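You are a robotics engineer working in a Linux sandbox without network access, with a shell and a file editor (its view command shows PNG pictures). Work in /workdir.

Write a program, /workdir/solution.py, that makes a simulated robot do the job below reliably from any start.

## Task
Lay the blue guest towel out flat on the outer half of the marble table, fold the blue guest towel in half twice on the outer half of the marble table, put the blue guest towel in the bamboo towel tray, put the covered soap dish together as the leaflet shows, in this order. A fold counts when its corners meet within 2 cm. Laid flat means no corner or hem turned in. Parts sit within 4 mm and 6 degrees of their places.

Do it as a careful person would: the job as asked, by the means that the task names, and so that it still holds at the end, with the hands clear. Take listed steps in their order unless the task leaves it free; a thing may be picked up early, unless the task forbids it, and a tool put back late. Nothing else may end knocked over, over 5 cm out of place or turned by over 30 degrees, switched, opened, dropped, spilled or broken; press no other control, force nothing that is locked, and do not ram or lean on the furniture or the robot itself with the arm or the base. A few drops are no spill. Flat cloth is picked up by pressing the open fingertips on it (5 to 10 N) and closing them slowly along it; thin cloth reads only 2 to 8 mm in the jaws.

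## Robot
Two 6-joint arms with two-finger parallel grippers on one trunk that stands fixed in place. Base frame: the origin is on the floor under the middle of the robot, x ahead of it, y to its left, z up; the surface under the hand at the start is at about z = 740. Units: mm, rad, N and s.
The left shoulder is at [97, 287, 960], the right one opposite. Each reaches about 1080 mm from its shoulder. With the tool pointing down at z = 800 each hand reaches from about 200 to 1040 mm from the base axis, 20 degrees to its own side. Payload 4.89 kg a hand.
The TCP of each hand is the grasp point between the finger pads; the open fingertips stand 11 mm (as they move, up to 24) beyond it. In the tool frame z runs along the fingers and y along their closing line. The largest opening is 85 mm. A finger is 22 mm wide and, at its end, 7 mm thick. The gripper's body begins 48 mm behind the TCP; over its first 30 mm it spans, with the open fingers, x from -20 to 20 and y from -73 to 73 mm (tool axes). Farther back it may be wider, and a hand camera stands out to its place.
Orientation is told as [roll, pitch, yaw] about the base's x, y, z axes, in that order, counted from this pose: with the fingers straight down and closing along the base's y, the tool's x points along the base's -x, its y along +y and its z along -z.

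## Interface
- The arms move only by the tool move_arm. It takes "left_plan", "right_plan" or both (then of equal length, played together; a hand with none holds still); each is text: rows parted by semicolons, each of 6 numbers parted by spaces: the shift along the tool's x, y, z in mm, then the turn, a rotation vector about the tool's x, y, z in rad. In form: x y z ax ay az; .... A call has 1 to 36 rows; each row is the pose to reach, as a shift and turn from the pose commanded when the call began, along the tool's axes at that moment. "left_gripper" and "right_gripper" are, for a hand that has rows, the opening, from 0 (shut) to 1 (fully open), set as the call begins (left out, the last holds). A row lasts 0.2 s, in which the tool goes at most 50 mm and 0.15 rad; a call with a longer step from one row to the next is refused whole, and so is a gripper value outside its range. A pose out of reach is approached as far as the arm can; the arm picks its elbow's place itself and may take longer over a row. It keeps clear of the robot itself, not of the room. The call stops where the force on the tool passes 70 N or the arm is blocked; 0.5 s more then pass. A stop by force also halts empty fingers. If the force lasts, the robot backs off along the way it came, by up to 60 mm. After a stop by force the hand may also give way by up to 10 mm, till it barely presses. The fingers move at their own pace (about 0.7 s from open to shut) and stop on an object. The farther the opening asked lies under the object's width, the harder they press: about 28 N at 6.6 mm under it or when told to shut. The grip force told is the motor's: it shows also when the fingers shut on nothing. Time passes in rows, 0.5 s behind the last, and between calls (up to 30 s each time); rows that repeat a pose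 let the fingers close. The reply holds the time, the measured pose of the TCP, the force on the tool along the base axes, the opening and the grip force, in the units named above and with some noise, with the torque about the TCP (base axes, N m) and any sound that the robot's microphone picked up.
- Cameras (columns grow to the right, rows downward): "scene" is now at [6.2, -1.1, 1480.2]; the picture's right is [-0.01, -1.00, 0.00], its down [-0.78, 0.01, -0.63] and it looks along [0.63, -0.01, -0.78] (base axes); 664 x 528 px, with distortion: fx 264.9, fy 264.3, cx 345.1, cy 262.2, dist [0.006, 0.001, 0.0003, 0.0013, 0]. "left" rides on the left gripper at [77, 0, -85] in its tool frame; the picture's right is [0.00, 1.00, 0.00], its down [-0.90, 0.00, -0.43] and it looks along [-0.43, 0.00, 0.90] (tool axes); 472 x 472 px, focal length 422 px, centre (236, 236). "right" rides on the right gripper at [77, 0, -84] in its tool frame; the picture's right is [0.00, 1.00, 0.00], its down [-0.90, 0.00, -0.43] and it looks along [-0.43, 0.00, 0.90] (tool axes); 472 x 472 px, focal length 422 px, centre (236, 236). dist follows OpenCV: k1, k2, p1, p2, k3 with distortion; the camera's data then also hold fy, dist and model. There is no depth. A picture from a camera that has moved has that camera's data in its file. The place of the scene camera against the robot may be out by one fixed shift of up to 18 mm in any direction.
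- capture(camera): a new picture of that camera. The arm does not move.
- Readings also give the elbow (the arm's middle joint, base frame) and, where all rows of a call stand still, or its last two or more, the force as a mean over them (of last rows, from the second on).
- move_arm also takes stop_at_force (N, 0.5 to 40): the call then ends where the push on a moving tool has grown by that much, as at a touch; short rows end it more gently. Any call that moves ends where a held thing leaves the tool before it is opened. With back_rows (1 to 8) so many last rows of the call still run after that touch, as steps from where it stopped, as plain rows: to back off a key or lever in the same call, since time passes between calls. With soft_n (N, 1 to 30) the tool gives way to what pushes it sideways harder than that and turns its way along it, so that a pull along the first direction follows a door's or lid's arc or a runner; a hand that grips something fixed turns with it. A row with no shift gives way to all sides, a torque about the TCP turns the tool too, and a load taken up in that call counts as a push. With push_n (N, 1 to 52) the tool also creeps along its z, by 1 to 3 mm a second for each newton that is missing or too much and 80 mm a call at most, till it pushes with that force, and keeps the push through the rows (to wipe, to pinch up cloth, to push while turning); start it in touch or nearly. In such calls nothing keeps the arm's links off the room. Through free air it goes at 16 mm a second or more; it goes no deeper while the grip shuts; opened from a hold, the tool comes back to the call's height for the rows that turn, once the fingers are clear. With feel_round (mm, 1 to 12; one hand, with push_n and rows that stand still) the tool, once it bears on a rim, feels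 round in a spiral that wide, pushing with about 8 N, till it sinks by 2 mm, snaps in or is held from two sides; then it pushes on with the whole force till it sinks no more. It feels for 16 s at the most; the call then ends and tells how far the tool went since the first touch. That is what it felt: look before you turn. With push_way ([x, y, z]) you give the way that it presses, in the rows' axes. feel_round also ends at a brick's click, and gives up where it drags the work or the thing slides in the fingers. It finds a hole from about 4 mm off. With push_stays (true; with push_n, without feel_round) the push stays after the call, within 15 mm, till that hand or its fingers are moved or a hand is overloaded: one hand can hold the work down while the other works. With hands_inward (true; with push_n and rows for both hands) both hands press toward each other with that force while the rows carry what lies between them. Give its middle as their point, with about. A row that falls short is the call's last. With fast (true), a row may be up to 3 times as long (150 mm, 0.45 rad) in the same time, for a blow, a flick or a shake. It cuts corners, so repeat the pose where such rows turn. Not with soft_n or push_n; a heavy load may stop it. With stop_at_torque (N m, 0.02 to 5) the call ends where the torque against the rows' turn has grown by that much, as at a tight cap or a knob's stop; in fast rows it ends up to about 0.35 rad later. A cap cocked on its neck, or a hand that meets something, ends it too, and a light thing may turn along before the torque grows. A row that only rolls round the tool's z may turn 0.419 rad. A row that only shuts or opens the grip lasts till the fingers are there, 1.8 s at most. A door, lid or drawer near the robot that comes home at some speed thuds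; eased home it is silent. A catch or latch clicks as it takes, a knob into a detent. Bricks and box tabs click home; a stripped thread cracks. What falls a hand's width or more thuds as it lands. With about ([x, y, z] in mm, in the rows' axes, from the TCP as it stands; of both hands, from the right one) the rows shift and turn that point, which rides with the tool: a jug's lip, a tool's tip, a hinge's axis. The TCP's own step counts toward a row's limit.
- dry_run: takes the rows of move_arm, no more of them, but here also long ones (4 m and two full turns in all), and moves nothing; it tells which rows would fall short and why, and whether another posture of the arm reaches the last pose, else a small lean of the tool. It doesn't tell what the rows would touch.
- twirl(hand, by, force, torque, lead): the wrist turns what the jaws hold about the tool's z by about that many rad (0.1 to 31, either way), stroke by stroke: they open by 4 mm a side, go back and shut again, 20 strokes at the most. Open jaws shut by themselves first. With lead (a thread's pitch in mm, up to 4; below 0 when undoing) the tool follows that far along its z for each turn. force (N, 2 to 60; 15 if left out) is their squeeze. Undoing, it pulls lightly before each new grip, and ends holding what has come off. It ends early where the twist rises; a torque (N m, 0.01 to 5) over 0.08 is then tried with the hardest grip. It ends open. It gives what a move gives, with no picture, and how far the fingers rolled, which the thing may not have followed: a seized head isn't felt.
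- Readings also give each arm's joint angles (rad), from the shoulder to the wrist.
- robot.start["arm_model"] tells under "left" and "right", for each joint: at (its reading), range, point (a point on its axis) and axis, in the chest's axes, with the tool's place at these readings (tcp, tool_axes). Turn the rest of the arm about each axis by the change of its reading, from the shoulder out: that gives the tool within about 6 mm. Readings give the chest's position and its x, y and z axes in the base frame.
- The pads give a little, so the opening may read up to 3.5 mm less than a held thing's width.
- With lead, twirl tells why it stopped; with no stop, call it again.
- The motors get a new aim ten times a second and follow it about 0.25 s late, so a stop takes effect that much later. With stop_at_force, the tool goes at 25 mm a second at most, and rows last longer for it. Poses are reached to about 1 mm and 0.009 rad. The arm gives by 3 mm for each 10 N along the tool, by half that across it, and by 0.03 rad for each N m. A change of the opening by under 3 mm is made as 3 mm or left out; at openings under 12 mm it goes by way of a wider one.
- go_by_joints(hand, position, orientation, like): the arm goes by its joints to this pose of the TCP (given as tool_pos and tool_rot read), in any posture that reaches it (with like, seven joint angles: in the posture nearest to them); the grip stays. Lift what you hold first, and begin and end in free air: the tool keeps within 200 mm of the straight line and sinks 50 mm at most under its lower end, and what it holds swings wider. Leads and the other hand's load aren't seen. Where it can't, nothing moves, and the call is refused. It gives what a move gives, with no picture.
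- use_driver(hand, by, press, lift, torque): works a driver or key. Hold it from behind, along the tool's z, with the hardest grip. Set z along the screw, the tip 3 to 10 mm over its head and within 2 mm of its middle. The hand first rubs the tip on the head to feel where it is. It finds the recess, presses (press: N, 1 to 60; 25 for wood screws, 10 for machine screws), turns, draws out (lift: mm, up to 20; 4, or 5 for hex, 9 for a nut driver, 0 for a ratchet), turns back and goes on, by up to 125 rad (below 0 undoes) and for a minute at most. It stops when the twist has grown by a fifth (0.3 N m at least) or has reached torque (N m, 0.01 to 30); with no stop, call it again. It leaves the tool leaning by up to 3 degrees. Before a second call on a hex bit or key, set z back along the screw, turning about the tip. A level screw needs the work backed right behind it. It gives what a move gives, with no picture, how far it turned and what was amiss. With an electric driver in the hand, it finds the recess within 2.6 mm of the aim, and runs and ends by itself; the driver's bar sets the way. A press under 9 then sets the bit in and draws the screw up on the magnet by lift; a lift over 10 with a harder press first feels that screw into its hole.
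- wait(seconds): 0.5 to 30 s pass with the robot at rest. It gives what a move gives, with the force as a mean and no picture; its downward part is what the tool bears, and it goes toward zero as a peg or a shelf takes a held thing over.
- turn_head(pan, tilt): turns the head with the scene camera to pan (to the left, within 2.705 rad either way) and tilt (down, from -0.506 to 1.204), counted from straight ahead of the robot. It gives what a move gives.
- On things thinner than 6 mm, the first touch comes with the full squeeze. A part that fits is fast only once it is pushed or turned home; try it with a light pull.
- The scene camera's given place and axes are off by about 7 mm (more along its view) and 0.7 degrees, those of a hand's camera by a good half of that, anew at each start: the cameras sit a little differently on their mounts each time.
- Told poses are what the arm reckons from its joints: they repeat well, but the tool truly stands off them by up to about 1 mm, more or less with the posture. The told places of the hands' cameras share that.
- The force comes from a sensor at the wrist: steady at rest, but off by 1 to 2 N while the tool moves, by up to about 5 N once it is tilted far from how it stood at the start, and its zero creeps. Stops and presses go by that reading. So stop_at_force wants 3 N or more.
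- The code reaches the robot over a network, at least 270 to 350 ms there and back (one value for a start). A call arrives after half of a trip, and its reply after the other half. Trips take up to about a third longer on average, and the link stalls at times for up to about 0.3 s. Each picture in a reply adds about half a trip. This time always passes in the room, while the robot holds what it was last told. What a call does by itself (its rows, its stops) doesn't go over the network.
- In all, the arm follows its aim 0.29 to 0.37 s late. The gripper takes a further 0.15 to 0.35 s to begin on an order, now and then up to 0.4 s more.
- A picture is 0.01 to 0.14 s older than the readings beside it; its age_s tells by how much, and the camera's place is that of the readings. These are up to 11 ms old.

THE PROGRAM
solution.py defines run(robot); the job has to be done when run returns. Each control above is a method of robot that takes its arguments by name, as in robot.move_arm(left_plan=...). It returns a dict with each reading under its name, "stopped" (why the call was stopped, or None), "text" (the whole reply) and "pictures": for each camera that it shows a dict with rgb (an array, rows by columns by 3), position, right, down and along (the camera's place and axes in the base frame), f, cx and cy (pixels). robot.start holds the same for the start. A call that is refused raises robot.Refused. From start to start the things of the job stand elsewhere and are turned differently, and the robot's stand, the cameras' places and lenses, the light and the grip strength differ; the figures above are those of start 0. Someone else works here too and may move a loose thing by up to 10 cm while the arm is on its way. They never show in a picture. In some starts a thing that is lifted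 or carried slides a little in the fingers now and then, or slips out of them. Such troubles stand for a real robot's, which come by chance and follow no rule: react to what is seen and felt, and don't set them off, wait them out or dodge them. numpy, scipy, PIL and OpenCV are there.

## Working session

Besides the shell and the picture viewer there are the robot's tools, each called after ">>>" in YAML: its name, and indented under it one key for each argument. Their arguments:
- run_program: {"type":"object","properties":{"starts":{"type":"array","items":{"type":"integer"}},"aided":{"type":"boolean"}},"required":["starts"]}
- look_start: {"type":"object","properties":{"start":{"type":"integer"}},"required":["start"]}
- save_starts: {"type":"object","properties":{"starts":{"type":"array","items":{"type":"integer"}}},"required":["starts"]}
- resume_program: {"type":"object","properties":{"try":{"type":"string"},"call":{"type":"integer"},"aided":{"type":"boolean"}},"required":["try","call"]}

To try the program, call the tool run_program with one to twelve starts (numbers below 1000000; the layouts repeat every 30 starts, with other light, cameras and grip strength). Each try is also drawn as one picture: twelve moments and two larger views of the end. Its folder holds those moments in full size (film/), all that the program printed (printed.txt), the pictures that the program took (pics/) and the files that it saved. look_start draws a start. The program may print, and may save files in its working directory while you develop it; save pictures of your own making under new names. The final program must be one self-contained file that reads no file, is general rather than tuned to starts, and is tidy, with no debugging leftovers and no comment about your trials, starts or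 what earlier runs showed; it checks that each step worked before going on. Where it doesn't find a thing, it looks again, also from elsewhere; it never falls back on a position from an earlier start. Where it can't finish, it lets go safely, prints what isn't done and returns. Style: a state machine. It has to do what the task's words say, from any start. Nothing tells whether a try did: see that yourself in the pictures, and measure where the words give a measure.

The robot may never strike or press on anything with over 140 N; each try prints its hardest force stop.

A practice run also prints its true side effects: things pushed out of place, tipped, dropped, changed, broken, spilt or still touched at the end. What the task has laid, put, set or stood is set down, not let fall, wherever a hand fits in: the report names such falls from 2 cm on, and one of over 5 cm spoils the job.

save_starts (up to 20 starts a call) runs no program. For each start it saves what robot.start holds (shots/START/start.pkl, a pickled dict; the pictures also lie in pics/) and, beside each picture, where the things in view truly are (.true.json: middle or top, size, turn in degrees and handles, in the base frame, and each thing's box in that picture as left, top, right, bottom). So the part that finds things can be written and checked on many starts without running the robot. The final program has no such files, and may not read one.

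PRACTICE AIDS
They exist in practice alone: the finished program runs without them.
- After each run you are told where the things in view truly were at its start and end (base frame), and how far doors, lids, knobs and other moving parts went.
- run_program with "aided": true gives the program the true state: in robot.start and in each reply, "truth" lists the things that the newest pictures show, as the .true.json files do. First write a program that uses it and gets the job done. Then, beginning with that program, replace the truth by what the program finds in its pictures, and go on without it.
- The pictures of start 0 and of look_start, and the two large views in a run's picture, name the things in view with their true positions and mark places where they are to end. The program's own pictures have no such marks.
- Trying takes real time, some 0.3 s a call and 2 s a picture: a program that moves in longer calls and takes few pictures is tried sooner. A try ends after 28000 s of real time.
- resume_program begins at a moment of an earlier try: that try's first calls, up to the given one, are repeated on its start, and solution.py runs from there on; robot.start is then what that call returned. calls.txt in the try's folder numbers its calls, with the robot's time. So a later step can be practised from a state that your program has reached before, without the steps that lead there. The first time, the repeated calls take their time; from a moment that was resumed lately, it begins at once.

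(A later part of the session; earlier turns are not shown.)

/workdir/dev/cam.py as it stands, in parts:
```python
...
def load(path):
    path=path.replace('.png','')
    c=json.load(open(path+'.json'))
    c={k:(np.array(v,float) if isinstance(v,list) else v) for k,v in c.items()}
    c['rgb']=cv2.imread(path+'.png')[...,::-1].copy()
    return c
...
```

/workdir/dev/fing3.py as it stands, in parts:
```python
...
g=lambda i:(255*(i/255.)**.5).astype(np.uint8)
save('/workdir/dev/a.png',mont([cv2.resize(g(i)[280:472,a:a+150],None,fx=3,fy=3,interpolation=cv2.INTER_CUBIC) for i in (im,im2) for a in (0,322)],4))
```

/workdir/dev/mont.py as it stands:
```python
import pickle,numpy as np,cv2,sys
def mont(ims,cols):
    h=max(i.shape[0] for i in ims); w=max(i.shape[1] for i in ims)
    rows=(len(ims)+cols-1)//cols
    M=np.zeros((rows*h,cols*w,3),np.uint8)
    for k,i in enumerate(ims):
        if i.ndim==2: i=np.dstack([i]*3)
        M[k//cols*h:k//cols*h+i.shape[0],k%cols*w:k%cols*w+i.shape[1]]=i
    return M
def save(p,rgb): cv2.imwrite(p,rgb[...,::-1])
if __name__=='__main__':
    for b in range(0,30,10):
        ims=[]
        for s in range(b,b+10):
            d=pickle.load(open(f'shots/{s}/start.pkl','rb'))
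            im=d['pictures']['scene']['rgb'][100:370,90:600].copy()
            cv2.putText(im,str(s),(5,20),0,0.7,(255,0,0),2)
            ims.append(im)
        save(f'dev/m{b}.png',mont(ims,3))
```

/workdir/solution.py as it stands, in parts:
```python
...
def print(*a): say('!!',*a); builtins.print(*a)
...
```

```bash
cd /workdir; for s in 11 29; do echo == $s; cut -c1-130 runs/011_start$s/log.txt | tail -n +7| head -100; done
```

```text
== 11
    front 348 limit 380
find_dish (call 6)
    7   8.7  6 r [ 417.8 -219.8 1019.8] F[ 0 -1  0] w85.1  
    8  10.1  2 l [ 432.4  504.7 1249.6] F[0 0 0] w85.1  
   10  14.1 11 l [619.6 472.  873.4] F[-1  0  0] w85.1  
   12  16.1  3 l [621.  504.7 878.6] F[-1  0 -1] w85.1  
    fit DISH [570.5 505.7 758.5] yaw 90.1 tilt 2.2 q 1.00 d [0.3 1.4 3.1]
fetch_part (call 13)
   14  18.9  7 l [434.8 632.8 876.6] F[1 0 0] w85.1  
    fit GRID [412.4 585.3 753.4] yaw 0.5 tilt 7.9 q 0.82 d [ 2.2  0.3 -4. ]
   16  20.8  3 l [413.6 583.5 862.4] F[0 0 0] w85.1  
    fit GRID [412.2 585.6 754.8] yaw 0.3 tilt 6.1 q 0.81 d [-0.1  0.2  1.5]
   18  22.7  2 l [406.7 588.8 813.8] F[0 0 0] w72.5  
   19  25.0  7 l [409.7 586.7 778.5] F[0 0 1] w72.5 stop_at_force 
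   20  26.7  1 l [409.8 586.7 778.7] F[0 0 1] w56.2  
place_part (call 20)
   21  31.8 21 l [570.8 505.  815.7] F[0 0 0] w56.2  
    fit GRID [569.5 505.9 790.5] yaw 90.3 tilt 5.6 q 0.58 d [ 0.4  0.5 -0.9]
    fit DISH [570.8 506.8 758.5] yaw 90.0 tilt 2.2 q 0.93 d [ 1.1 -0.4  0. ]
   23  33.4  1 l [570.6 504.7 808. ] F[0 0 0] w56.2  
   24  36.4 10 l [571.3 505.1 791.6] F[0 0 1] w56.2 stop_at_force stopped in row 10 (left hand): the force on the tool changed by 
   25  37.9  1 l [571.3 505.1 791.7] F[0 0 0] w66.2  
   26  39.2  2 l [569.6 505.7 821.2] F[ 0  0 -1] w66.2  
check_part (call 26)
   27  40.8  3 l [569.5 523.6 881.4] F[0 0 0] w85.1  
    fit GRID [571.8 505.3 768. ] yaw 90.0 tilt 2.2 q 0.76 d [-0.4 -0.9  3.6]
    fit DISH [570.8 505.9 758.5] yaw 89.7 tilt 2.2 q 0.97 d [ 0.2 -0.3 -0. ]
fetch_part (call 28)
   29  44.4 11 l [400.9 455.2 869.8] F[0 0 0] w85.1  
    fit SOAP [376.3 405.6 756.9] yaw -75.0 tilt 7.1 q 0.95 d [ 0.1  0.4 -1.7]
   31  46.4  3 l [377.4 404.5 858.4] F[0 0 0] w85.1  
    fit SOAP [377.  404.9 755. ] yaw -74.8 tilt 5.4 q 0.71 d [ 0.6  0.3 -2. ]
   33  48.2  2 l [372.2 407.3 806.9] F[0 0 0] w62.5  
   34  50.5  7 l [375.3 405.5 771.6] F[0 0 0] w62.5 stop_at_force 
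   35  52.3  1 l [375.2 405.6 771.8] F[0 0 1] w47.4  
place_part (call 35)
   36  56.2 15 l [572.5 529.2 828.1] F[-1  0 -1] w47.4  
    fit SOAP [571.6 531.1 811.9] yaw -0.7 tilt 4.6 q 1.00 d [-0.2  1.3 -0. ]
    fit DISH [570.9 506.1 758.4] yaw 89.7 tilt 2.2 q 1.00 d [ 0.3 -0.2 -0.1]
   38  58.0  2 l [571.4 527.  810.9] F[0 0 0] w47.4  
   39  59.4  5 l [571.8 526.8 810.3] F[0 0 0] w46.6 stop_at_force stopped in row 3 (left hand): the force on the tool changed by a
   40  63.1 14 l [375.8 406.2 786.3] F[0 0 0] w46.6  
   41  65.7  8 l [375.7 406.1 772.5] F[0 0 0] w46.6 stop_at_force stopped in row 8 (left hand): the force on the tool changed by a
   42  67.2  1 l [375.7 406.1 772.5] F[0 0 0] w62.9  
   43  68.8  3 l [372.6 408.7 817.3] F[ 0  0 -1] w62.9  
find_dish (call 43)
   44  69.8  1 r [ 417.6 -219.6 1020.1] F[1 0 0] w85.1  
   45  71.4  2 l [372.5 408.8 879.4] F[1 0 0] w62.9  
   46  74.3 10 l [ 431.9  503.5 1250.1] F[ 0  0 -1] w85.1  
   48  78.1 11 l [620.2 471.5 873.8] F[ 0  0 -1] w85.1  
   50  80.1  3 l [620.6 504.9 878.5] F[ 0  0 -1] w85.1  
    fit DISH [570.6 505.7 758.3] yaw 90.1 tilt 1.8 q 1.00 d [0.1 1.5 2.8]
fetch_part (call 51)
   52  83.0  7 l [400.8 455.3 870.5] F[0 0 0] w85.1  
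    fit SOAP [376.5 406.  756.7] yaw -74.8 tilt 6.4 q 0.94 d [ 0.4  0.4 -2.1]
   54  85.0  3 l [378.  404.8 858.5] F[0 1 0] w85.1  
    fit SOAP [377.1 405.4 755. ] yaw -74.6 tilt 5.6 q 0.72 d [ 0.6  0.3 -1.7]
   56  87.4  2 l [372.7 407.  806.7] F[0 0 0] w62.5  
   57  89.7  7 l [376.  405.3 772. ] F[0 0 0] w62.5 stop_at_force 
   58  91.4  1 l [375.9 405.3 772.1] F[0 0 1] w46.6  
place_part (call 58)
   59  95.3 15 l [571.8 528.3 829.1] F[ 0  0 -1] w46.6  
    fit SOAP [571.3 529.3 812.7] yaw -0.7 tilt 4.2 q 1.00 d [-0.   0.1  0.2]
    fit DISH [570.7 506.1 758.3] yaw 89.7 tilt 1.8 q 0.99 d [ 0.5 -0.1 -0. ]
   61  97.1  2 l [571.3 528.6 811.3] F[0 0 0] w46.6  
   62  98.6  5 l [571.6 528.5 809. ] F[0 0 0] w46.2 stop_at_force stopped in row 3 (left hand): the force on the tool changed by a
   63 102.4 14 l [375.3 405.5 787.5] F[0 0 0] w46.2  
   64 104.9  8 l [375.7 405.6 771.9] F[0 0 1] w46.2 stop_at_force 
   65 106.4  1 l [375.4 405.6 771.1] F[1 0 0] w62.5  
   66 107.9  3 l [371.8 407.5 815.9] F[0 0 0] w62.5  
find_dish (call 66)
   67 109.0  1 r [ 417.9 -219.6 1020.2] F[0 0 0] w85.1  
   68 110.3  2 l [371.3 407.2 880.5] F[0 0 0] w62.5  
   69 113.4 11 l [ 433.1  563.1 1250.7] F[0 0 0] w85.1  
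   71 117.2 11 l [620.8 470.6 874.7] F[0 0 0] w85.1  
   73 119.2  3 l [621.6 504.9 878. ] F[ 0  0 -1] w85.1  
    fit DISH [570.6 505.4 758.4] yaw 90.0 tilt 2.1 q 0.98 d [0.6 1.6 3.1]
fetch_part (call 74)
   75 122.1  7 l [400.1 455.  870. ] F[1 0 0] w85.1  
    fit SOAP [375.8 405.4 756.3] yaw -75.0 tilt 5.2 q 0.94 d [ 0.3 -0.  -2.4]
   77 124.1  3 l [376.6 405.4 857.4] F[1 0 0] w85.1  
    fit SOAP [376.3 405.  754.8] yaw -74.3 tilt 4.3 q 0.73 d [ 0.5  0.2 -1.5]
   79 126.5  2 l [372.7 402.  807. ] F[0 0 0] w62.5  
   80 128.8  7 l [374.9 403.4 771.5] F[1 0 1] w62.5 stop_at_force 
   81 130.4  1 l [375.  403.5 771.7] F[1 0 1] w45.9  
place_part (call 81)
   82 134.3 15 l [571.8 528.1 828.8] F[ 0  0 -1] w45.9  
    fit SOAP [571.3 529.7 813. ] yaw -0.1 tilt 0.8 q 1.00 d [0.  0.8 0.3]
    fit DISH [570.8 506.2 758.4] yaw 89.7 tilt 2.1 q 1.00 d [ 0.7 -0.2  0. ]
   84 136.1  2 l [572.9 527.2 810.6] F[0 0 0] w45.9  
   85 137.5  5 l [572.8 527.5 809. ] F[0 0 1] w45.9 stop_at_force stopped in row 3 (left hand): the force on the tool changed by a
   86 141.2 14 l [374.8 404.8 786.9] F[0 0 0] w45.9  
   87 144.1  8 l [374.8 405.  771.6] F[0 0 0] w45.9 stop_at_force stopped in row 8 (left hand): the force on the tool changed by a
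   88 145.6  1 l [374.8 405.  771.6] F[0 0 0] w62.2  
   89 147.1  3 l [372.5 403.3 816.3] F[1 0 0] w62.5  
find_dish (call 89)
   90 148.2  1 r [ 417.9 -219.4 1020.3] F[ 0  0 -1] w85.1  
   91 149.5  2 l [371.5 403.1 879.4] F[0 0 0] w62.5  
   92 152.4 10 l [ 431.4  444.4 1250.1] F[0 0 0] w85.1  
   94 156.2 11 l [618.9 472.2 873.9] F[ 0  0 -1] w85.1  
== 29
    front 497 limit 228
find_dish (call 6)
    7   9.1  6 r [ 564.6 -370.2 1020. ] F[0 1 0] w85.3  
    8  10.6  3 l [ 580.8  404.2 1250.4] F[0 1 0] w85.3  
   10  14.4 11 l [772.3 369.2 874.4] F[0 1 1] w85.3  
   12  16.4  3 l [773.1 403.7 878.7] F[0 1 0] w85.3  
    fit DISH [721.6 404.3 758.4] yaw 90.0 tilt 2.6 q 0.97 d [0.8 2.8 2.6]
fetch_part (call 13)
   14  19.0  6 l [606.4 543.7 877.4] F[0 1 0] w85.3  
    fit GRID [581.7 493.  758. ] yaw 19.2 tilt 5.9 q 0.76 d [-0.1 -0.2  0.4]
   16  21.0  3 l [582.  492.6 868.4] F[0 1 0] w85.3  
    fit GRID [581.1 493.5 759.4] yaw 19.3 tilt 3.7 q 0.71 d [-0.5  0.5  1.4]
   18  23.4  2 l [581.7 498.2 818.3] F[0 1 0] w72.4  
   19  25.7  7 l [582.2 495.5 783.2] F[0 1 1] w72.4 stop_at_force 
   20  27.4  1 l [582.2 495.4 783.4] F[0 1 1] w56.0  
place_part (call 20)
   21  32.2 19 l [722.9 404.8 815.2] F[0 1 0] w56.0  
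    fit GRID [722.3 404.2 789.7] yaw 89.7 tilt 3.6 q 0.71 d [ 0.3  0.2 -1.2]
    fit DISH [721.8 404.6 758.4] yaw 89.8 tilt 2.6 q 1.00 d [ 0.3 -0.2 -0. ]
   23  33.8  1 l [721.8 406.  808.9] F[1 1 0] w56.0  
   24  36.7 10 l [722.4 405.8 792.6] F[0 1 2] w56.0 stop_at_force stopped in row 10 (left hand): the force on the tool changed by 
   25  38.2  1 l [722.3 405.7 792.5] F[-1  0  1] w65.9  
   26  39.6  2 l [722.8 406.  822.6] F[0 1 0] w65.9  
check_part (call 26)
   27  41.1  3 l [721.5 422.6 879.8] F[0 1 0] w84.8  
    fit GRID [722.8 403.1 767.2] yaw 90.1 tilt 0.7 q 0.78 d [-1.3 -0.8  2.9]
    fit DISH [721.8 404.4 758.4] yaw 89.8 tilt 2.6 q 0.96 d [ 0.1 -0.2 -0. ]
fetch_part (call 28)
   29  44.7 11 l [649.4 304.8 869.8] F[0 1 0] w84.8  
    fit SOAP [624.1 253.8 751.7] yaw -75.7 tilt 2.0 q 1.00 d [ 0.4 -0.  -5.9]
   31  46.7  3 l [623.4 253.9 853.2] F[0 1 0] w84.8  
    fit SOAP [624.6 253.3 750.1] yaw -75.8 tilt 2.7 q 0.97 d [ 0.6  0.3 -1.6]
   33  49.0  2 l [626.5 254.1 801.8] F[0 1 1] w62.0  
   34  51.4  7 l [625.1 253.7 767.2] F[0 1 1] w62.0 stop_at_force 
   35  53.1  1 l [625.2 253.8 766.7] F[0 1 1] w46.1  
place_part (call 35)
   36  57.2 16 l [724.  428.7 828.2] F[0 0 0] w46.1  
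    fit SOAP [723.8 427.  812.5] yaw -0.4 tilt 3.5 q 1.00 d [-0.  -0.7  1. ]
    fit DISH [721.9 405.3 758.4] yaw 89.9 tilt 2.6 q 1.00 d [ 0.9 -0.2 -0. ]
   38  59.0  2 l [723.8 429.4 810.8] F[0 1 0] w46.1  
   39  60.7  5 l [723.8 429.5 807.2] F[0 1 2] w46.1 stop_at_force stopped in row 5 (left hand): the force on the tool changed by a
   40  64.5 14 l [626.2 252.4 780.7] F[0 0 1] w46.1  
   41  67.0  8 l [626.3 252.4 766.5] F[-1  1  4] w46.1 stop_at_force 
   42  68.5  1 l [626.3 252.4 764.6] F[0 1 0] w61.6  
   43  70.0  3 l [628.  252.5 810.2] F[-1  1  0] w61.6  
find_dish (call 43)
   44  71.2  1 r [ 564.7 -370.2 1019.9] F[0 0 0] w85.3  
   45  72.5  2 l [627.9 252.6 879.5] F[0 1 0] w61.6  
   46  75.4 10 l [ 580.3  401.9 1249.4] F[-1  1  0] w85.3  
   48  79.2 11 l [771.7 371.5 874.3] F[0 1 0] w85.3  
   50  81.1  3 l [774.5 403.9 879.2] F[-1  0  0] w85.3  
    fit DISH [721.3 404.  758.1] yaw 90.0 tilt 1.5 q 1.00 d [0.6 3.5 2. ]
fetch_part (call 51)
   52  83.5  5 l [650.1 302.5 869.7] F[0 2 1] w85.3  
    fit SOAP [625.8 252.1 751.8] yaw -74.8 tilt 0.8 q 0.97 d [ 0.2 -0.1 -5.9]
   54  85.5  3 l [625.9 253.1 853.2] F[0 2 1] w85.3  
    fit SOAP [626.  251.7 750.1] yaw -75.1 tilt 2.8 q 0.96 d [ 0.5  0.2 -1.7]
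   56  87.9  2 l [627.8 253.3 801.5] F[0 1 1] w62.4  
   57  90.2  7 l [626.4 252.2 766.6] F[0 1 0] w62.4 stop_at_force 
   58  91.9  1 l [626.4 252.3 766.6] F[0 1 1] w46.1  
place_part (call 58)
   59  96.1 16 l [722.  428.3 829.1] F[0 1 0] w46.1  
    fit SOAP [722.2 427.2 813.4] yaw -0.1 tilt 2.5 q 1.00 d [-0.  -0.6  0.9]
    fit DISH [721.8 404.5 758.2] yaw 89.9 tilt 1.5 q 1.00 d [ 0.5 -0.5  0.1]
   61  97.9  2 l [721.7 428.2 809.7] F[0 1 0] w46.1  
   62  99.7  5 l [722.2 427.8 806.7] F[0 1 1] w46.1 stop_at_force stopped in row 5 (left hand): the force on the tool changed by a
   63 101.0  1 l [722.1 427.8 806.7] F[0 0 0] w55.6  
   64 102.3  2 l [722.4 426.  836.8] F[0 1 0] w55.6  
check_part (call 64)
   65 104.3  2 l [721.1 421.7 879.6] F[0 1 0] w85.3  
    fit SOAP [722.4 426.4 790.2] yaw -179.9 tilt 2.7 q 0.98 d [-0.3  1.   4. ]
    fit DISH [721.6 404.3 758.1] yaw 89.9 tilt 1.5 q 0.99 d [ 0.3 -0.3  0. ]
fetch_part (call 66)
   67 110.3 23 l [657.6 391.5 871.2] F[0 1 0] w85.3  
    fit SOAP [632.  341.6 758.9] yaw -173.0 tilt 1.0 q 0.93 d [ 1.3 -1.5 -0.3]
   69 112.3  3 l [631.3 341.  860.4] F[0 2 0] w85.3  
    fit SOAP [632.1 341.8 759.8] yaw -173.0 tilt 4.5 q 0.89 d [-0.1 -0.2  0.9]
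   71 114.1  2 l [633.  337.9 811.4] F[0 1 1] w62.4  
   72 116.4  7 l [631.9 341.  776.3] F[0 1 1] w62.4 stop_at_force 
   73 118.1  1 l [631.8 340.9 776.5] F[0 1 1] w46.3  
place_part (call 73)
   74 121.1 10 l [722.4 380.8 828.5] F[0 1 0] w46.3  
    fit SOAP [722.4 380.6 811.2] yaw -179.9 tilt 3.8 q 1.00 d [-0.   0.3 -0.6]
    fit DISH [721.7 403.4 758.2] yaw 90.0 tilt 1.5 q 1.00 d [-0.9 -0.1  0. ]
   76 122.8  2 l [722.2 382.3 810.7] F[0 1 0] w46.3  
   77 124.3  5 l [722.6 382.4 809. ] F[0 0 2] w46.3 stop_at_force stopped in row 3 (left hand): the force on the tool changed by a
   78 127.3 10 l [632.3 339.6 791.6] F[0 1 0] w46.3  
   79 129.9  8 l [632.3 339.9 776.5] F[0 1 1] w46.3 stop_at_force stopped in row 8 (left hand): the force on the tool changed by a
   80 131.7  1 l [632.3 339.9 776.5] F[0 1 1] w62.0  
   81 133.2  3 l [633.6 336.8 821.6] F[0 0 0] w62.0  
find_dish (call 81)
   82 134.5  1 r [ 564.7 -369.9 1020. ] F[0 0 0] w85.3  
   83 135.8  2 l [633.2 336.8 879.7] F[0 0 0] w62.0  
   84 139.2 12 l [ 579.   461.1 1250.6] F[0 0 0] w84.8  
   86 142.9 11 l [772.7 370.4 874.3] F[0 1 1] w84.8  
   88 144.9  3 l [773.1 403.2 879.6] F[0 0 0] w84.8  
    fit DISH [721.5 404.2 758.4] yaw 90.1 tilt 1.5 q 1.00 d [1.1 3.  1.9]
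fetch_part (call 89)
   90 148.7 12 l [658.4 388.8 871. ] F[1 1 1] w84.8  
    fit SOAP [632.8 340.4 758.8] yaw -173.6 tilt 1.4 q 0.85 d [ 0.7 -1.9 -0.4]
```

```bash
cd /workdir; for r in 003_start0 004_start0 005_start0 008_start0 009_start0; do echo == $r; ls runs/$r | tr '\n' ' '; grep -n "^def \|# " runs/$r/solution.py | tr '\n' ';' | cut -c1-900; echo; done; grep -h "towel\|err" runs/005_start*/printed.txt | cut -c1-170 | head -60; python3 - <<'EOF'
import pickle
s=pickle.load(open('shots/0/start.pkl','rb'))
for h in ('left','right'):
    m=s['arm_model'][h]
    print(h,[ (j['at'],j['range']) for j in m['joints']] if 'joints' in m else m)
EOF
```

```text
== 003_start0
calls.txt film film.png pics printed.txt solution.py 4:def orient(yaw=0.,pitch=0.,roll=0.):;44:def find(tr,name): return [t for t in tr if t['name']==name];45:def run(robot):;

== 004_start0
calls.txt film film.png pics printed.txt solution.py 4:def orient(yaw=0.,pitch=0.,roll=0.):;44:def find(tr,name): return [t for t in tr if t['name']==name];45:def st(g,h,tag=''):;48:def tw(g,tag=''):;52:def pinch(g,h,xy,yaw,w,f=7):;62:def run(robot):;

== 005_start0
calls.txt film film.png pics printed.txt solution.py 4:def orient(yaw=0.,pitch=0.,roll=0.):;44:def find(tr,name): return [t for t in tr if t['name']==name];45:def st(g,h,tag=''):;48:def tw(g,tag=''):;52:def project(c,P):;59:def blue_at(c,P):;63:def inward(c,p,r=35):;67:def wrap(a,p=2*np.pi): return (a+p/2)%p-p/2;68:def both(g,tag=''):;70:def pinch2(g,T,w=50,f=7,z0=860):;75:def run(robot):;89:    # turn: the left hand goes far, the right hand near;

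== 008_start0
calls.txt film film.png log.pkl log.txt pics printed.txt solution.py 4:def print(*a,**k): builtins.print(*a,file=_f,flush=True);7:def orient(yaw=0.,pitch=0.,roll=0.):;9:def wrap(a,p=2*np.pi): return (a+p/2)%p-p/2;10:def unit(v): v=np.asarray(v,float); return v/np.linalg.norm(v);11:def at(xy,z): return np.array([xy[0],xy[1],z],float);55:def find(tr,name): return [t for t in tr if t['name']==name];56:def tw(g,tag=''):;60:def project(c,P):;67:def blue_at(c,P):;71:def inward(c,p,r=35):;75:def grip_R(v,near,tilt=0):;79:def looks(g,tag,hs=HANDS):;82:def pinch(g,T,z,tag,f=7):;83:    # T: hand -> (tip xy, inward v, R, w, d);90:def over(g,tx,ty,tag):;93:def job(robot):;115:    # fold 1;128:    # fold 2;143:    # carry;154:def run(robot):;

== 009_start0
calls.txt film film.png log.pkl log.txt pics printed.txt solution.py 4:def print(*a,**k): builtins.print(*a,file=_f,flush=True);7:def orient(yaw=0.,pitch=0.,roll=0.):;9:def wrap(a,p=2*np.pi): return (a+p/2)%p-p/2;10:def unit(v): v=np.asarray(v,float); return v/np.linalg.norm(v);11:def at(xy,z): return np.array([xy[0],xy[1],z],float);55:def find(tr,name): return [t for t in tr if t['name']==name];56:def tw(g,tag=''):;60:def project(c,P):;67:def blue_at(c,P):;71:def inward(c,p,r=35):;75:def grip_R(v,near,tilt=0):;79:def looks(g,tag,hs=HANDS):;82:def tipl(w): return np.interp(w,[0,30,50,60,70,85],[24,23.5,21,19,16,11]);83:def pinch(g,T,z,tag,f=7,rows=3,see=True):;84:    # T: hand -> (centre xy, R, w);93:def over(g,tx,ty,tag):;96:def lean(R,d,a):;99:def laydown(g,P,d,L,zb,tilt,zend=14,tag='lay'):;100:    # P: hand -> xy where the hem is to lie; d: way of laying; L: hanging length under the tips;108:def letgo(g,hs,w,tag):;111:def err(C): return np.round(C-C[1]

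   towel  [[713.0, -77.0, 743.0], [600.0, -56.0, 743.0], [502.0, -104.0, 759.0], [613.0, 149.0, 748.0]] open 0.29 top 818.0 c [611.0, -11.0, 762.0] {}
   towel  [[713.0, -77.0, 743.0], [601.0, -58.0, 743.0], [493.0, -85.0, 742.0], [599.0, 134.0, 759.0]] open 0.28 top 818.0 c [612.0, -13.0, 761.0] {}
   towel  [[636.0, 163.0, 859.0], [625.0, -122.0, 843.0], [565.0, -129.0, 1261.0], [562.0, 131.0, 1279.0]] open 0.15 top 1279.0 c [589.0, 10.0, 1058.0] {}
   towel  [[695.0, -124.0, 879.0], [543.0, -180.0, 791.0], [647.0, 55.0, 982.0], [641.0, 33.0, 1277.0]] open 0.21 top 1277.0 c [610.0, -49.0, 1009.0] {}
   towel  [[696.0, 190.0, 744.0], [674.0, -83.0, 745.0], [682.0, 237.0, 756.0], [643.0, 220.0, 1049.0]] open 0.33 top 1049.0 c [684.0, 126.0, 813.0] {}
   towel  [[695.0, 192.0, 743.0], [688.0, -76.0, 749.0], [666.0, 254.0, 747.0], [644.0, 415.0, 840.0]] open 0.5 top 840.0 c [685.0, 176.0, 762.0] {}
   towel  [[695.0, 192.0, 743.0], [688.0, -76.0, 749.0], [666.0, 253.0, 747.0], [703.0, 399.0, 793.0]] open 0.54 top 793.0 c [691.0, 175.0, 755.0] {}
   towel  [[695.0, 192.0, 743.0], [688.0, -76.0, 749.0], [666.0, 253.0, 747.0], [703.0, 399.0, 793.0]] open 0.54 top 793.0 c [691.0, 175.0, 755.0] {}
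   towel  [[716.0, 85.0, 743.0], [602.0, 119.0, 742.0], [474.0, 94.0, 763.0], [625.0, 328.0, 746.0]] open 0.33 top 804.0 c [613.0, 166.0, 759.0] {}
   towel  [[716.0, 85.0, 743.0], [603.0, 116.0, 742.0], [481.0, 116.0, 743.0], [618.0, 309.0, 751.0]] open 0.31 top 802.0 c [614.0, 164.0, 758.0] {}
   towel  [[680.0, 205.0, 871.0], [565.0, -41.0, 872.0], [562.0, -18.0, 1263.0], [564.0, 220.0, 1270.0]] open 0.13 top 1283.0 c [579.0, 100.0, 1076.0] {}
   towel  [[694.0, -16.0, 859.0], [433.0, -107.0, 877.0], [458.0, -88.0, 1261.0], [659.0, 61.0, 1268.0]] open 0.12 top 1281.0 c [560.0, -27.0, 1077.0] {}
   towel  [[700.0, -6.0, 743.0], [429.0, -113.0, 747.0], [360.0, 57.0, 940.0], [552.0, 205.0, 948.0]] open 0.53 top 960.0 c [492.0, 73.0, 808.0] {}
   towel  [[697.0, 17.0, 743.0], [436.0, -121.0, 747.0], [260.0, 203.0, 745.0], [445.0, 348.0, 757.0]] open 0.87 top 770.0 c [456.0, 128.0, 740.0] {}
   towel  [[696.0, 20.0, 743.0], [436.0, -121.0, 747.0], [349.0, 238.0, 558.0], [458.0, 363.0, 776.0]] open 0.77 top 776.0 c [464.0, 130.0, 724.0] {}
   towel  [[696.0, 20.0, 743.0], [436.0, -121.0, 747.0], [389.0, 235.0, 553.0], [443.0, 378.0, 771.0]] open 0.74 top 771.0 c [467.0, 130.0, 723.0] {}
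   towel  [[717.0, 83.0, 743.0], [610.0, 139.0, 743.0], [480.0, 148.0, 743.0], [682.0, 340.0, 748.0]] open 0.34 top 811.0 c [635.0, 183.0, 760.0] {}
   towel  [[716.0, 83.0, 743.0], [610.0, 137.0, 743.0], [496.0, 160.0, 743.0], [685.0, 321.0, 743.0]] open 0.33 top 808.0 c [632.0, 184.0, 759.0] {}
   towel  [[602.0, 298.0, 852.0], [634.0, 33.0, 865.0], [566.0, 23.0, 1263.0], [564.0, 274.0, 1263.0]] open 0.12 top 1278.0 c [566.0, 159.0, 1069.0] {}
   towel  [[700.0, 75.0, 849.0], [470.0, -93.0, 866.0], [447.0, -49.0, 1265.0], [674.0, 87.0, 1261.0]] open 0.12 top 1278.0 c [568.0, 19.0, 1071.0] {}
   towel  [[707.0, 77.0, 743.0], [464.0, -78.0, 747.0], [363.0, 115.0, 950.0], [580.0, 246.0, 947.0]] open 0.53 top 963.0 c [501.0, 137.0, 808.0] {}
   towel  [[705.0, 84.0, 743.0], [448.0, -65.0, 747.0], [280.0, 280.0, 752.0], [490.0, 404.0, 764.0]] open 0.88 top 788.0 c [471.0, 197.0, 743.0] {}
   towel  [[695.0, 102.0, 743.0], [444.0, -55.0, 747.0], [379.0, 325.0, 567.0], [453.0, 455.0, 754.0]] open 0.74 top 777.0 c [467.0, 208.0, 727.0] {}
   towel  [[695.0, 102.0, 743.0], [444.0, -55.0, 747.0], [386.0, 316.0, 558.0], [449.0, 454.0, 766.0]] open 0.75 top 784.0 c [467.0, 207.0, 725.0] {}
   towel  [[812.0, -18.0, 743.0], [706.0, 21.0, 743.0], [590.0, -9.0, 773.0], [727.0, 218.0, 747.0]] open 0.31 top 810.0 c [716.0, 62.0, 761.0] {}
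   towel  [[812.0, -18.0, 743.0], [707.0, 17.0, 743.0], [594.0, 12.0, 764.0], [729.0, 198.0, 746.0]] open 0.3 top 810.0 c [716.0, 59.0, 760.0] {}
   towel  [[741.0, 121.0, 863.0], [719.0, -49.0, 848.0], [663.0, -120.0, 1285.0], [661.0, 127.0, 1268.0]] open 0.09 top 1285.0 c [659.0, 17.0, 1065.0] {}
   towel  [[786.0, 86.0, 868.0], [683.0, -137.0, 842.0], [630.0, -156.0, 1279.0], [682.0, 111.0, 1267.0]] open 0.12 top 1282.0 c [673.0, -6.0, 1062.0] {}
   towel  [[738.0, 134.0, 743.0], [652.0, -137.0, 746.0], [448.0, -119.0, 967.0], [500.0, 145.0, 955.0]] open 0.51 top 970.0 c [539.0, 27.0, 805.0] {}
   towel  [[654.0, 155.0, 743.0], [595.0, -132.0, 746.0], [266.0, -79.0, 768.0], [317.0, 177.0, 756.0]] open 0.76 top 771.0 c [440.0, 41.0, 710.0] {}
   towel  [[421.0, 107.0, 3.0], [392.0, -159.0, 3.0], [242.0, -43.0, 53.0], [221.0, 190.0, 3.0]] open 0.37 top 53.0 c [311.0, 23.0, 14.0] {}
   towel  [[421.0, 107.0, 3.0], [392.0, -159.0, 3.0], [242.0, -43.0, 53.0], [221.0, 190.0, 3.0]] open 0.37 top 53.0 c [311.0, 23.0, 14.0] {}
left {'at': [-0.27489, 0.21764, 0.0, 1.72788, 1.94395, 1.57062, -0.27279], 'range': [[-2.96706, 2.96706], [-1.65806, 1.95477], [0.0, 0.0], [0.03491, 2.86234], [-1.15192, 4.76475], [-2.96706, 2.96706], [-3.05433, 3.05433]], 'point': [[60.0, 420.0, 0.0], [97.5, 287.2, 0.0], [97.5, 287.2, 0.0], [150.2, 438.2, 415.0], [501.3, 537.2, 271.5], [535.8, 415.0, 271.5], [631.9, 442.0, 171.4]], 'axis': [[0.0, 0.0, -1.0], [-0.2714, 0.9625, 0.0], [0.0, 0.0, 0.0], [-0.2714, 0.9625, 0.0], [0.2714, -0.9625, 0.0], [0.9625, 0.2714, -0.0015], [0.0014, 0.0007, 1.0]], 'slides': [False, False, False, False, False, False, False], 'tcp': [631.7, 441.9, 29.3], 'tool_axes': [[-1.0, -0.002, 0.0014], [-0.002, 1.0, -0.0007], [-0.0014, -0.0007, -1.0]]}
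right {'at': [0.2419, 0.14678, 0.0, 1.82387, 1.971, 1.57062, 0.24173], 'range': [[-2.96706, 2.96706], [-1.65806, 1.95477], [0.0, 0.0], [0.03491, 2.86234], [-1.15192, 4.76475], [-2.96706, 2.96706], [-3.05433, 3.05433]], 'point': [[60.0, -420.0, 0.0], [26.9, -286.0, 0.0], [26.9, -286.0, 0.0], [118.7, -398.3, 420.4], [469.3, -311.8, 267.8], [438.8, -188.5, 267.8], [535.9, -164.5, 167.8]], 'axis': [[0.0, 0.0, 1.0], [-0.2396, 0.9709, 0.0], [0.0, 0.0, 0.0], [-0.2396, 0.9709, 0.0], [0.2396, -0.9709, 0.0], [-0.9709, -0.2396, -0.0003], [0.0002, 0.0002, -1.0]], 'slides': [False, False, False, False, False, False, False], 'tcp': [536.0, -164.5, 25.8], 'tool_axes': [[-1.0, -0.0001, -0.0002], [-0.0001, 1.0, 0.0002], [0.0002, 0.0002, -1.0]]}
```

```bash
cd /workdir; grep -h "towel\|err\|variant" runs/010_start*/log.txt | cut -c1-150 | uniq | head -120
```

```text
   towel  [[713, -77, 743], [600, -56, 743], [502, -104, 759], [613, 149, 748]] open 0.29 top 818.0
variant 0
   towel first [[713, -77, 743], [600, -56, 743], [502, -104, 759], [613, 149, 748]] open 0.29 top 818.0
   towel hang [[733, -269, 797], [445, -323, 772], [438, -319, 1199], [675, -315, 1184]] open 0.14 top 1199.0
   towel flat [[727, -225, 743], [434, -235, 747], [415, 201, 743], [700, 211, 744]] open 1.0 top 754.0
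   towel F1hang [[361, -257, 747], [345, -250, 749], [338, 182, 748], [361, 178, 747]] open 0.11 top 894.0
   towel F1end [[450, -257, 743], [446, -252, 751], [447, 188, 755], [455, 186, 747]] open 0.48 top 770.0
   towel F1open [[439, -252, 743], [435, -246, 751], [441, 185, 755], [449, 183, 747]] open 0.51 top 772.0
   towel fold1 [[439, -252, 743], [435, -246, 751], [441, 185, 755], [449, 183, 747]] open 0.51 top 780.0
fold1 err [ 8. -2. -8.] [ 4. -6. -8.]
   towel F2hang [[476, 123, 752], [471, 114, 761], [460, 161, 765], [479, 136, 753]] open 0.07 top 979.0
   towel F2end [[483, 7, 743], [475, -18, 743], [461, 17, 753], [480, 18, 748]] open 0.24 top 793.0
   towel F2open [[483, 8, 743], [474, -17, 743], [461, 18, 753], [480, 19, 748]] open 0.26 top 789.0
   towel fold2 [[483, 8, 743], [474, -17, 743], [461, 18, 753], [480, 19, 748]] open 0.27 top 781.0
fold2 err [[9, 25, 0], [0, 0, 0], [-13, 35, 10], [6, 36, 5]]
   towel Cshut [[477, -13, 743], [470, -38, 743], [455, -8, 756], [474, -4, 750]] open 0.26 top 782.0
   towel Chang [[463, -266, 746], [456, -275, 760], [435, -244, 768], [466, -254, 750]] open 0.06 top 980.0
   towel Cend [[464, -356, 749], [456, -377, 749], [440, -354, 760], [466, -349, 757]] open 0.25 top 799.0
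   towel Copen [[464, -356, 749], [456, -377, 749], [440, -354, 760], [466, -349, 757]] open 0.26 top 791.0
   towel tray [[464, -356, 749], [456, -377, 749], [440, -354, 760], [466, -349, 757]] open 0.27 top 780.0
tray err [[8, 21, 0], [0, 0, 0], [-16, 23, 11], [10, 28, 8]]
   towel  [[586, 13, 743], [470, 50, 743], [376, -4, 757], [494, 233, 768]] open 0.24 top 805.0
variant 2
   towel first [[586, 13, 743], [470, 50, 743], [376, -4, 757], [494, 233, 768]] open 0.24 top 805.0
   towel hang [[615, -318, 772], [368, -215, 770], [347, -243, 1191], [569, -242, 1199]] open 0.1 top 1199.0
   towel flat [[620, -159, 743], [323, -149, 743], [324, 281, 758], [598, 285, 748]] open 0.97 top 759.0
   towel flat [[628, -155, 743], [344, -163, 743], [326, 275, 757], [608, 279, 754]] open 0.99 top 757.0
   towel F1hang [[310, -178, 750], [304, -174, 749], [294, 265, 749], [332, 255, 755]] open 0.11 top 896.0
   towel F1end [[389, -180, 743], [380, -174, 743], [379, 266, 756], [389, 262, 743]] open 0.51 top 767.0
   towel F1open [[389, -180, 743], [380, -174, 743], [378, 266, 756], [389, 262, 743]] open 0.51 top 769.0
   towel fold1 [[389, -180, 743], [380, -174, 743], [378, 266, 756], [389, 262, 743]] open 0.51 top 769.0
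fold1 err [ 11.  -4. -13.] [ 9. -6.  0.]
   towel F2hang [[388, 164, 743], [372, 174, 748], [351, 221, 752], [380, 174, 745]] open 0.08 top 968.0
   towel F2end [[386, 107, 743], [365, 64, 744], [339, 103, 745], [367, 114, 743]] open 0.29 top 775.0
   towel F2open [[386, 107, 743], [365, 65, 744], [339, 103, 744], [366, 114, 743]] open 0.29 top 774.0
   towel fold2 [[386, 107, 743], [365, 65, 744], [339, 103, 744], [366, 114, 743]] open 0.29 top 774.0
fold2 err [[21, 42, -1], [0, 0, 0], [-26, 38, 0], [1, 49, -1]]
   towel Cshut [[380, 88, 743], [362, 45, 743], [335, 81, 747], [361, 94, 743]] open 0.27 top 787.0
   towel Chang [[382, -206, 745], [379, -209, 750], [357, -166, 762], [391, -201, 743]] open 0.07 top 969.0
   towel Cend [[382, -261, 750], [378, -278, 749], [355, -269, 766], [389, -250, 749]] open 0.27 top 791.0
   towel Copen [[382, -261, 750], [378, -278, 749], [355, -269, 765], [389, -250, 749]] open 0.29 top 780.0
   towel tray [[382, -261, 750], [378, -278, 749], [355, -269, 765], [389, -250, 749]] open 0.29 top 778.0
tray err [[4, 17, 1], [0, 0, 0], [-23, 9, 16], [11, 28, 0]]
   towel  [[655, 51, 746], [538, 81, 743], [414, 53, 768], [547, 288, 747]] open 0.33 top 803.0
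variant 2
   towel first [[655, 51, 746], [538, 81, 743], [414, 53, 768], [547, 288, 747]] open 0.33 top 803.0
   towel hang [[669, -224, 778], [383, -237, 777], [391, -179, 1209], [622, -176, 1185]] open 0.13 top 1209.0
   towel flat [[660, -95, 743], [366, -95, 748], [361, 343, 744], [646, 327, 743]] open 1.0 top 759.0
   towel  [[786, 23, 743], [675, 79, 743], [536, 94, 760], [753, 277, 746]] open 0.34 top 807.0
variant 1
   towel first [[786, 23, 743], [675, 79, 743], [536, 94, 760], [753, 277, 746]] open 0.34 top 807.0
   towel hang [[812, -255, 796], [527, -240, 753], [480, -236, 1194], [730, -230, 1185]] open 0.11 top 1200.0
   towel flat [[800, -137, 743], [506, -154, 746], [470, 279, 749], [754, 297, 743]] open 0.99 top 755.0
   towel F1hang [[427, -170, 747], [408, -162, 748], [396, 268, 750], [427, 266, 750]] open 0.13 top 894.0
   towel F1end [[496, -172, 743], [492, -165, 751], [499, 276, 755], [504, 273, 747]] open 0.5 top 768.0
   towel F1open [[496, -171, 743], [491, -165, 751], [497, 275, 755], [502, 272, 747]] open 0.5 top 782.0
   towel fold1 [[496, -171, 743], [491, -165, 751], [497, 275, 755], [502, 272, 747]] open 0.5 top 782.0
fold1 err [ 5. -3. -8.] [ 5. -6. -8.]
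   towel F2hang [[514, 212, 749], [506, 196, 764], [503, 261, 765], [511, 222, 754]] open 0.07 top 976.0
   towel F2end [[510, 99, 743], [504, 75, 743], [497, 104, 760], [508, 103, 753]] open 0.25 top 785.0
   towel F2open [[510, 99, 743], [504, 75, 743], [496, 104, 760], [507, 103, 753]] open 0.27 top 778.0
   towel fold2 [[510, 99, 743], [504, 75, 743], [496, 104, 760], [507, 103, 753]] open 0.27 top 773.0
fold2 err [[6, 24, 0], [0, 0, 0], [-8, 29, 17], [3, 28, 10]]
   towel Cshut [[509, 75, 743], [503, 51, 743], [495, 75, 761], [507, 79, 753]] open 0.25 top 788.0
   towel Chang [[507, -195, 754], [511, -208, 759], [491, -155, 777], [512, -184, 757]] open 0.07 top 977.0
   towel Cend [[501, -267, 752], [504, -281, 749], [492, -272, 769], [509, -261, 763]] open 0.26 top 798.0
   towel Copen [[501, -267, 752], [504, -280, 749], [492, -272, 769], [508, -261, 763]] open 0.27 top 783.0
   towel tray [[501, -267, 752], [504, -280, 749], [492, -272, 769], [508, -261, 763]] open 0.28 top 782.0
tray err [[-3, 13, 3], [0, 0, 0], [-12, 8, 20], [4, 19, 14]]
   towel  [[708, 96, 743], [595, 139, 743], [509, 91, 747], [631, 321, 755]] open 0.24 top 809.0
variant 3
   towel first [[708, 96, 743], [595, 139, 743], [509, 91, 747], [631, 321, 755]] open 0.24 top 809.0
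   towel hang [[731, -207, 773], [469, -116, 743], [426, -142, 1175], [681, -135, 1208]] open 0.11 top 1208.0
   towel flat [[763, -5, 743], [470, -39, 752], [428, 337, 762], [709, 339, 749]] open 0.92 top 763.0
   towel  [[812, -18, 743], [706, 21, 743], [590, -9, 773], [727, 218, 747]] open 0.31 top 810.0
variant 1
   towel first [[812, -18, 743], [706, 21, 743], [590, -9, 773], [727, 218, 747]] open 0.31 top 810.0
   towel hang [[834, -312, 799], [553, -337, 782], [544, -293, 1210], [770, -290, 1180]] open 0.12 top 1210.0
   towel flat [[833, -186, 743], [539, -216, 747], [509, 224, 746], [791, 240, 743]] open 0.99 top 751.0
   towel F1hang [[488, -225, 748], [453, -220, 747], [439, 211, 748], [456, 207, 750]] open 0.13 top 894.0
   towel F1end [[547, -228, 743], [543, -222, 751], [544, 218, 753], [551, 215, 747]] open 0.5 top 767.0
   towel F1open [[545, -227, 743], [541, -221, 751], [542, 218, 753], [549, 215, 747]] open 0.5 top 778.0
   towel fold1 [[545, -227, 743], [541, -221, 751], [542, 218, 753], [549, 215, 747]] open 0.5 top 778.0
fold1 err [ 7. -3. -6.] [ 4. -6. -8.]
   towel F2hang [[576, 151, 747], [567, 140, 757], [558, 192, 758], [572, 165, 749]] open 0.07 top 977.0
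   towel F2end [[575, 43, 743], [564, 21, 743], [561, 51, 756], [571, 51, 751]] open 0.25 top 785.0
   towel F2open [[575, 42, 743], [564, 21, 743], [560, 51, 755], [570, 51, 751]] open 0.26 top 780.0
   towel fold2 [[575, 42, 743], [564, 21, 743], [560, 50, 755], [570, 51, 751]] open 0.26 top 779.0
fold2 err [[11, 21, 0], [0, 0, 0], [-4, 29, 12], [6, 30, 8]]
   towel Cshut [[570, 17, 743], [561, -5, 743], [555, 22, 756], [566, 25, 753]] open 0.25 top 789.0
   towel Chang [[598, -242, 749], [589, -257, 754], [581, -204, 764], [597, -227, 752]] open 0.06 top 980.0
   towel Cend [[598, -320, 754], [590, -332, 749], [579, -320, 767], [595, -316, 763]] open 0.25 top 795.0
   towel Copen [[598, -319, 753], [590, -332, 749], [579, -319, 766], [595, -316, 763]] open 0.27 top 784.0
   towel tray [[598, -319, 753], [590, -332, 749], [579, -319, 766], [595, -316, 763]] open 0.27 top 780.0
tray err [[8, 13, 4], [0, 0, 0], [-11, 13, 17], [5, 16, 14]]
```

```bash
cd /workdir; cat dev/cam.py | head -40; cat > dev/v1.py <<'EOF'
from lib import *
import sys
run=sys.argv[1]; ims=[]
for spec in sys.argv[2].split(','):
    s,ns=spec.split(':')
    L=pickle.load(open(f'/workdir/runs/{run}_start{s}/log.pkl','rb'))
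    for n in ns.split('+'):
        e=[e for e in L if e['n']==int(n)][0]
        im=e['pic']['rgb'].copy(); cv2.putText(im,f"{s}:{n} {e['tag']} {e['cam']}",(4,16),0,.55,(255,0,0),2); ims.append(im)
k=int(sys.argv[3]) if len(sys.argv)>3 else 3
while len(ims)%k: ims.append(ims[0]*0)
M=np.vstack([np.hstack(ims[i:i+k]) for i in range(0,len(ims),k)])
cv2.imwrite('/workdir/dev/a.png',M[...,::-1])
EOF
cd dev; python3 v1.py 011 1:34+35,4:35,4:62+63,3:62
```

```text
import json,cv2,numpy as np,pickle
def load(path):
    path=path.replace('.png','')
    c=json.load(open(path+'.json'))
    c={k:(np.array(v,float) if isinstance(v,list) else v) for k,v in c.items()}
    c['rgb']=cv2.imread(path+'.png')[...,::-1].copy()
    return c
def project(c,P):
    d=np.asarray(P,float)-c['position']
    z=d@c['along']; x=d@c['right']/z; y=d@c['down']/z
    if c.get('dist') is not None:
        k1,k2,p1,p2,k3=c['dist']; r=x*x+y*y; s=1+k1*r+k2*r*r+k3*r**3
        x,y=x*s+2*p1*x*y+p2*(r+2*x*x),y*s+p1*(r+2*y*y)+2*p2*x*y
    return np.stack([c['cx']+c['f']*x,c['cy']+c.get('fy',c['f'])*y],-1)
def ortho(c,x0,x1,y0,y1,z,res=1.):
    X,Y=np.meshgrid(np.arange(x1,x0,-res),np.arange(y1,y0,-res),indexing='ij')
    uv=project(c,np.stack([X,Y,np.full_like(X,z)],-1)).astype(np.float32)
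    return cv2.remap(c['rgb'],uv[...,0]-.5,uv[...,1]-.5,cv2.INTER_LINEAR)
import glob,sys
sys.path.insert(0,'/workdir/dev')
from mont import mont,save
def logs(run):
    out={}
    for f in sorted(glob.glob(f'/workdir/runs/{run}_start*/log.pkl'),key=lambda f:int(f.split('start')[1].split('/')[0].split('_')[0])):
        out[int(f.split('start')[1].split('/')[0].split('_')[0])]=pickle.load(open(f,'rb'))
    return out
def get(L,tag,cam,k=0): return [e for e in L if e['tag']==tag and e['cam']==cam][k]
def thing(e,name): return [t for t in e['truth'] if t['name']==name]
def label(im,s): im=np.ascontiguousarray(im).copy(); cv2.putText(im,str(s),(4,16),0,.55,(255,0,0),2); return im
```

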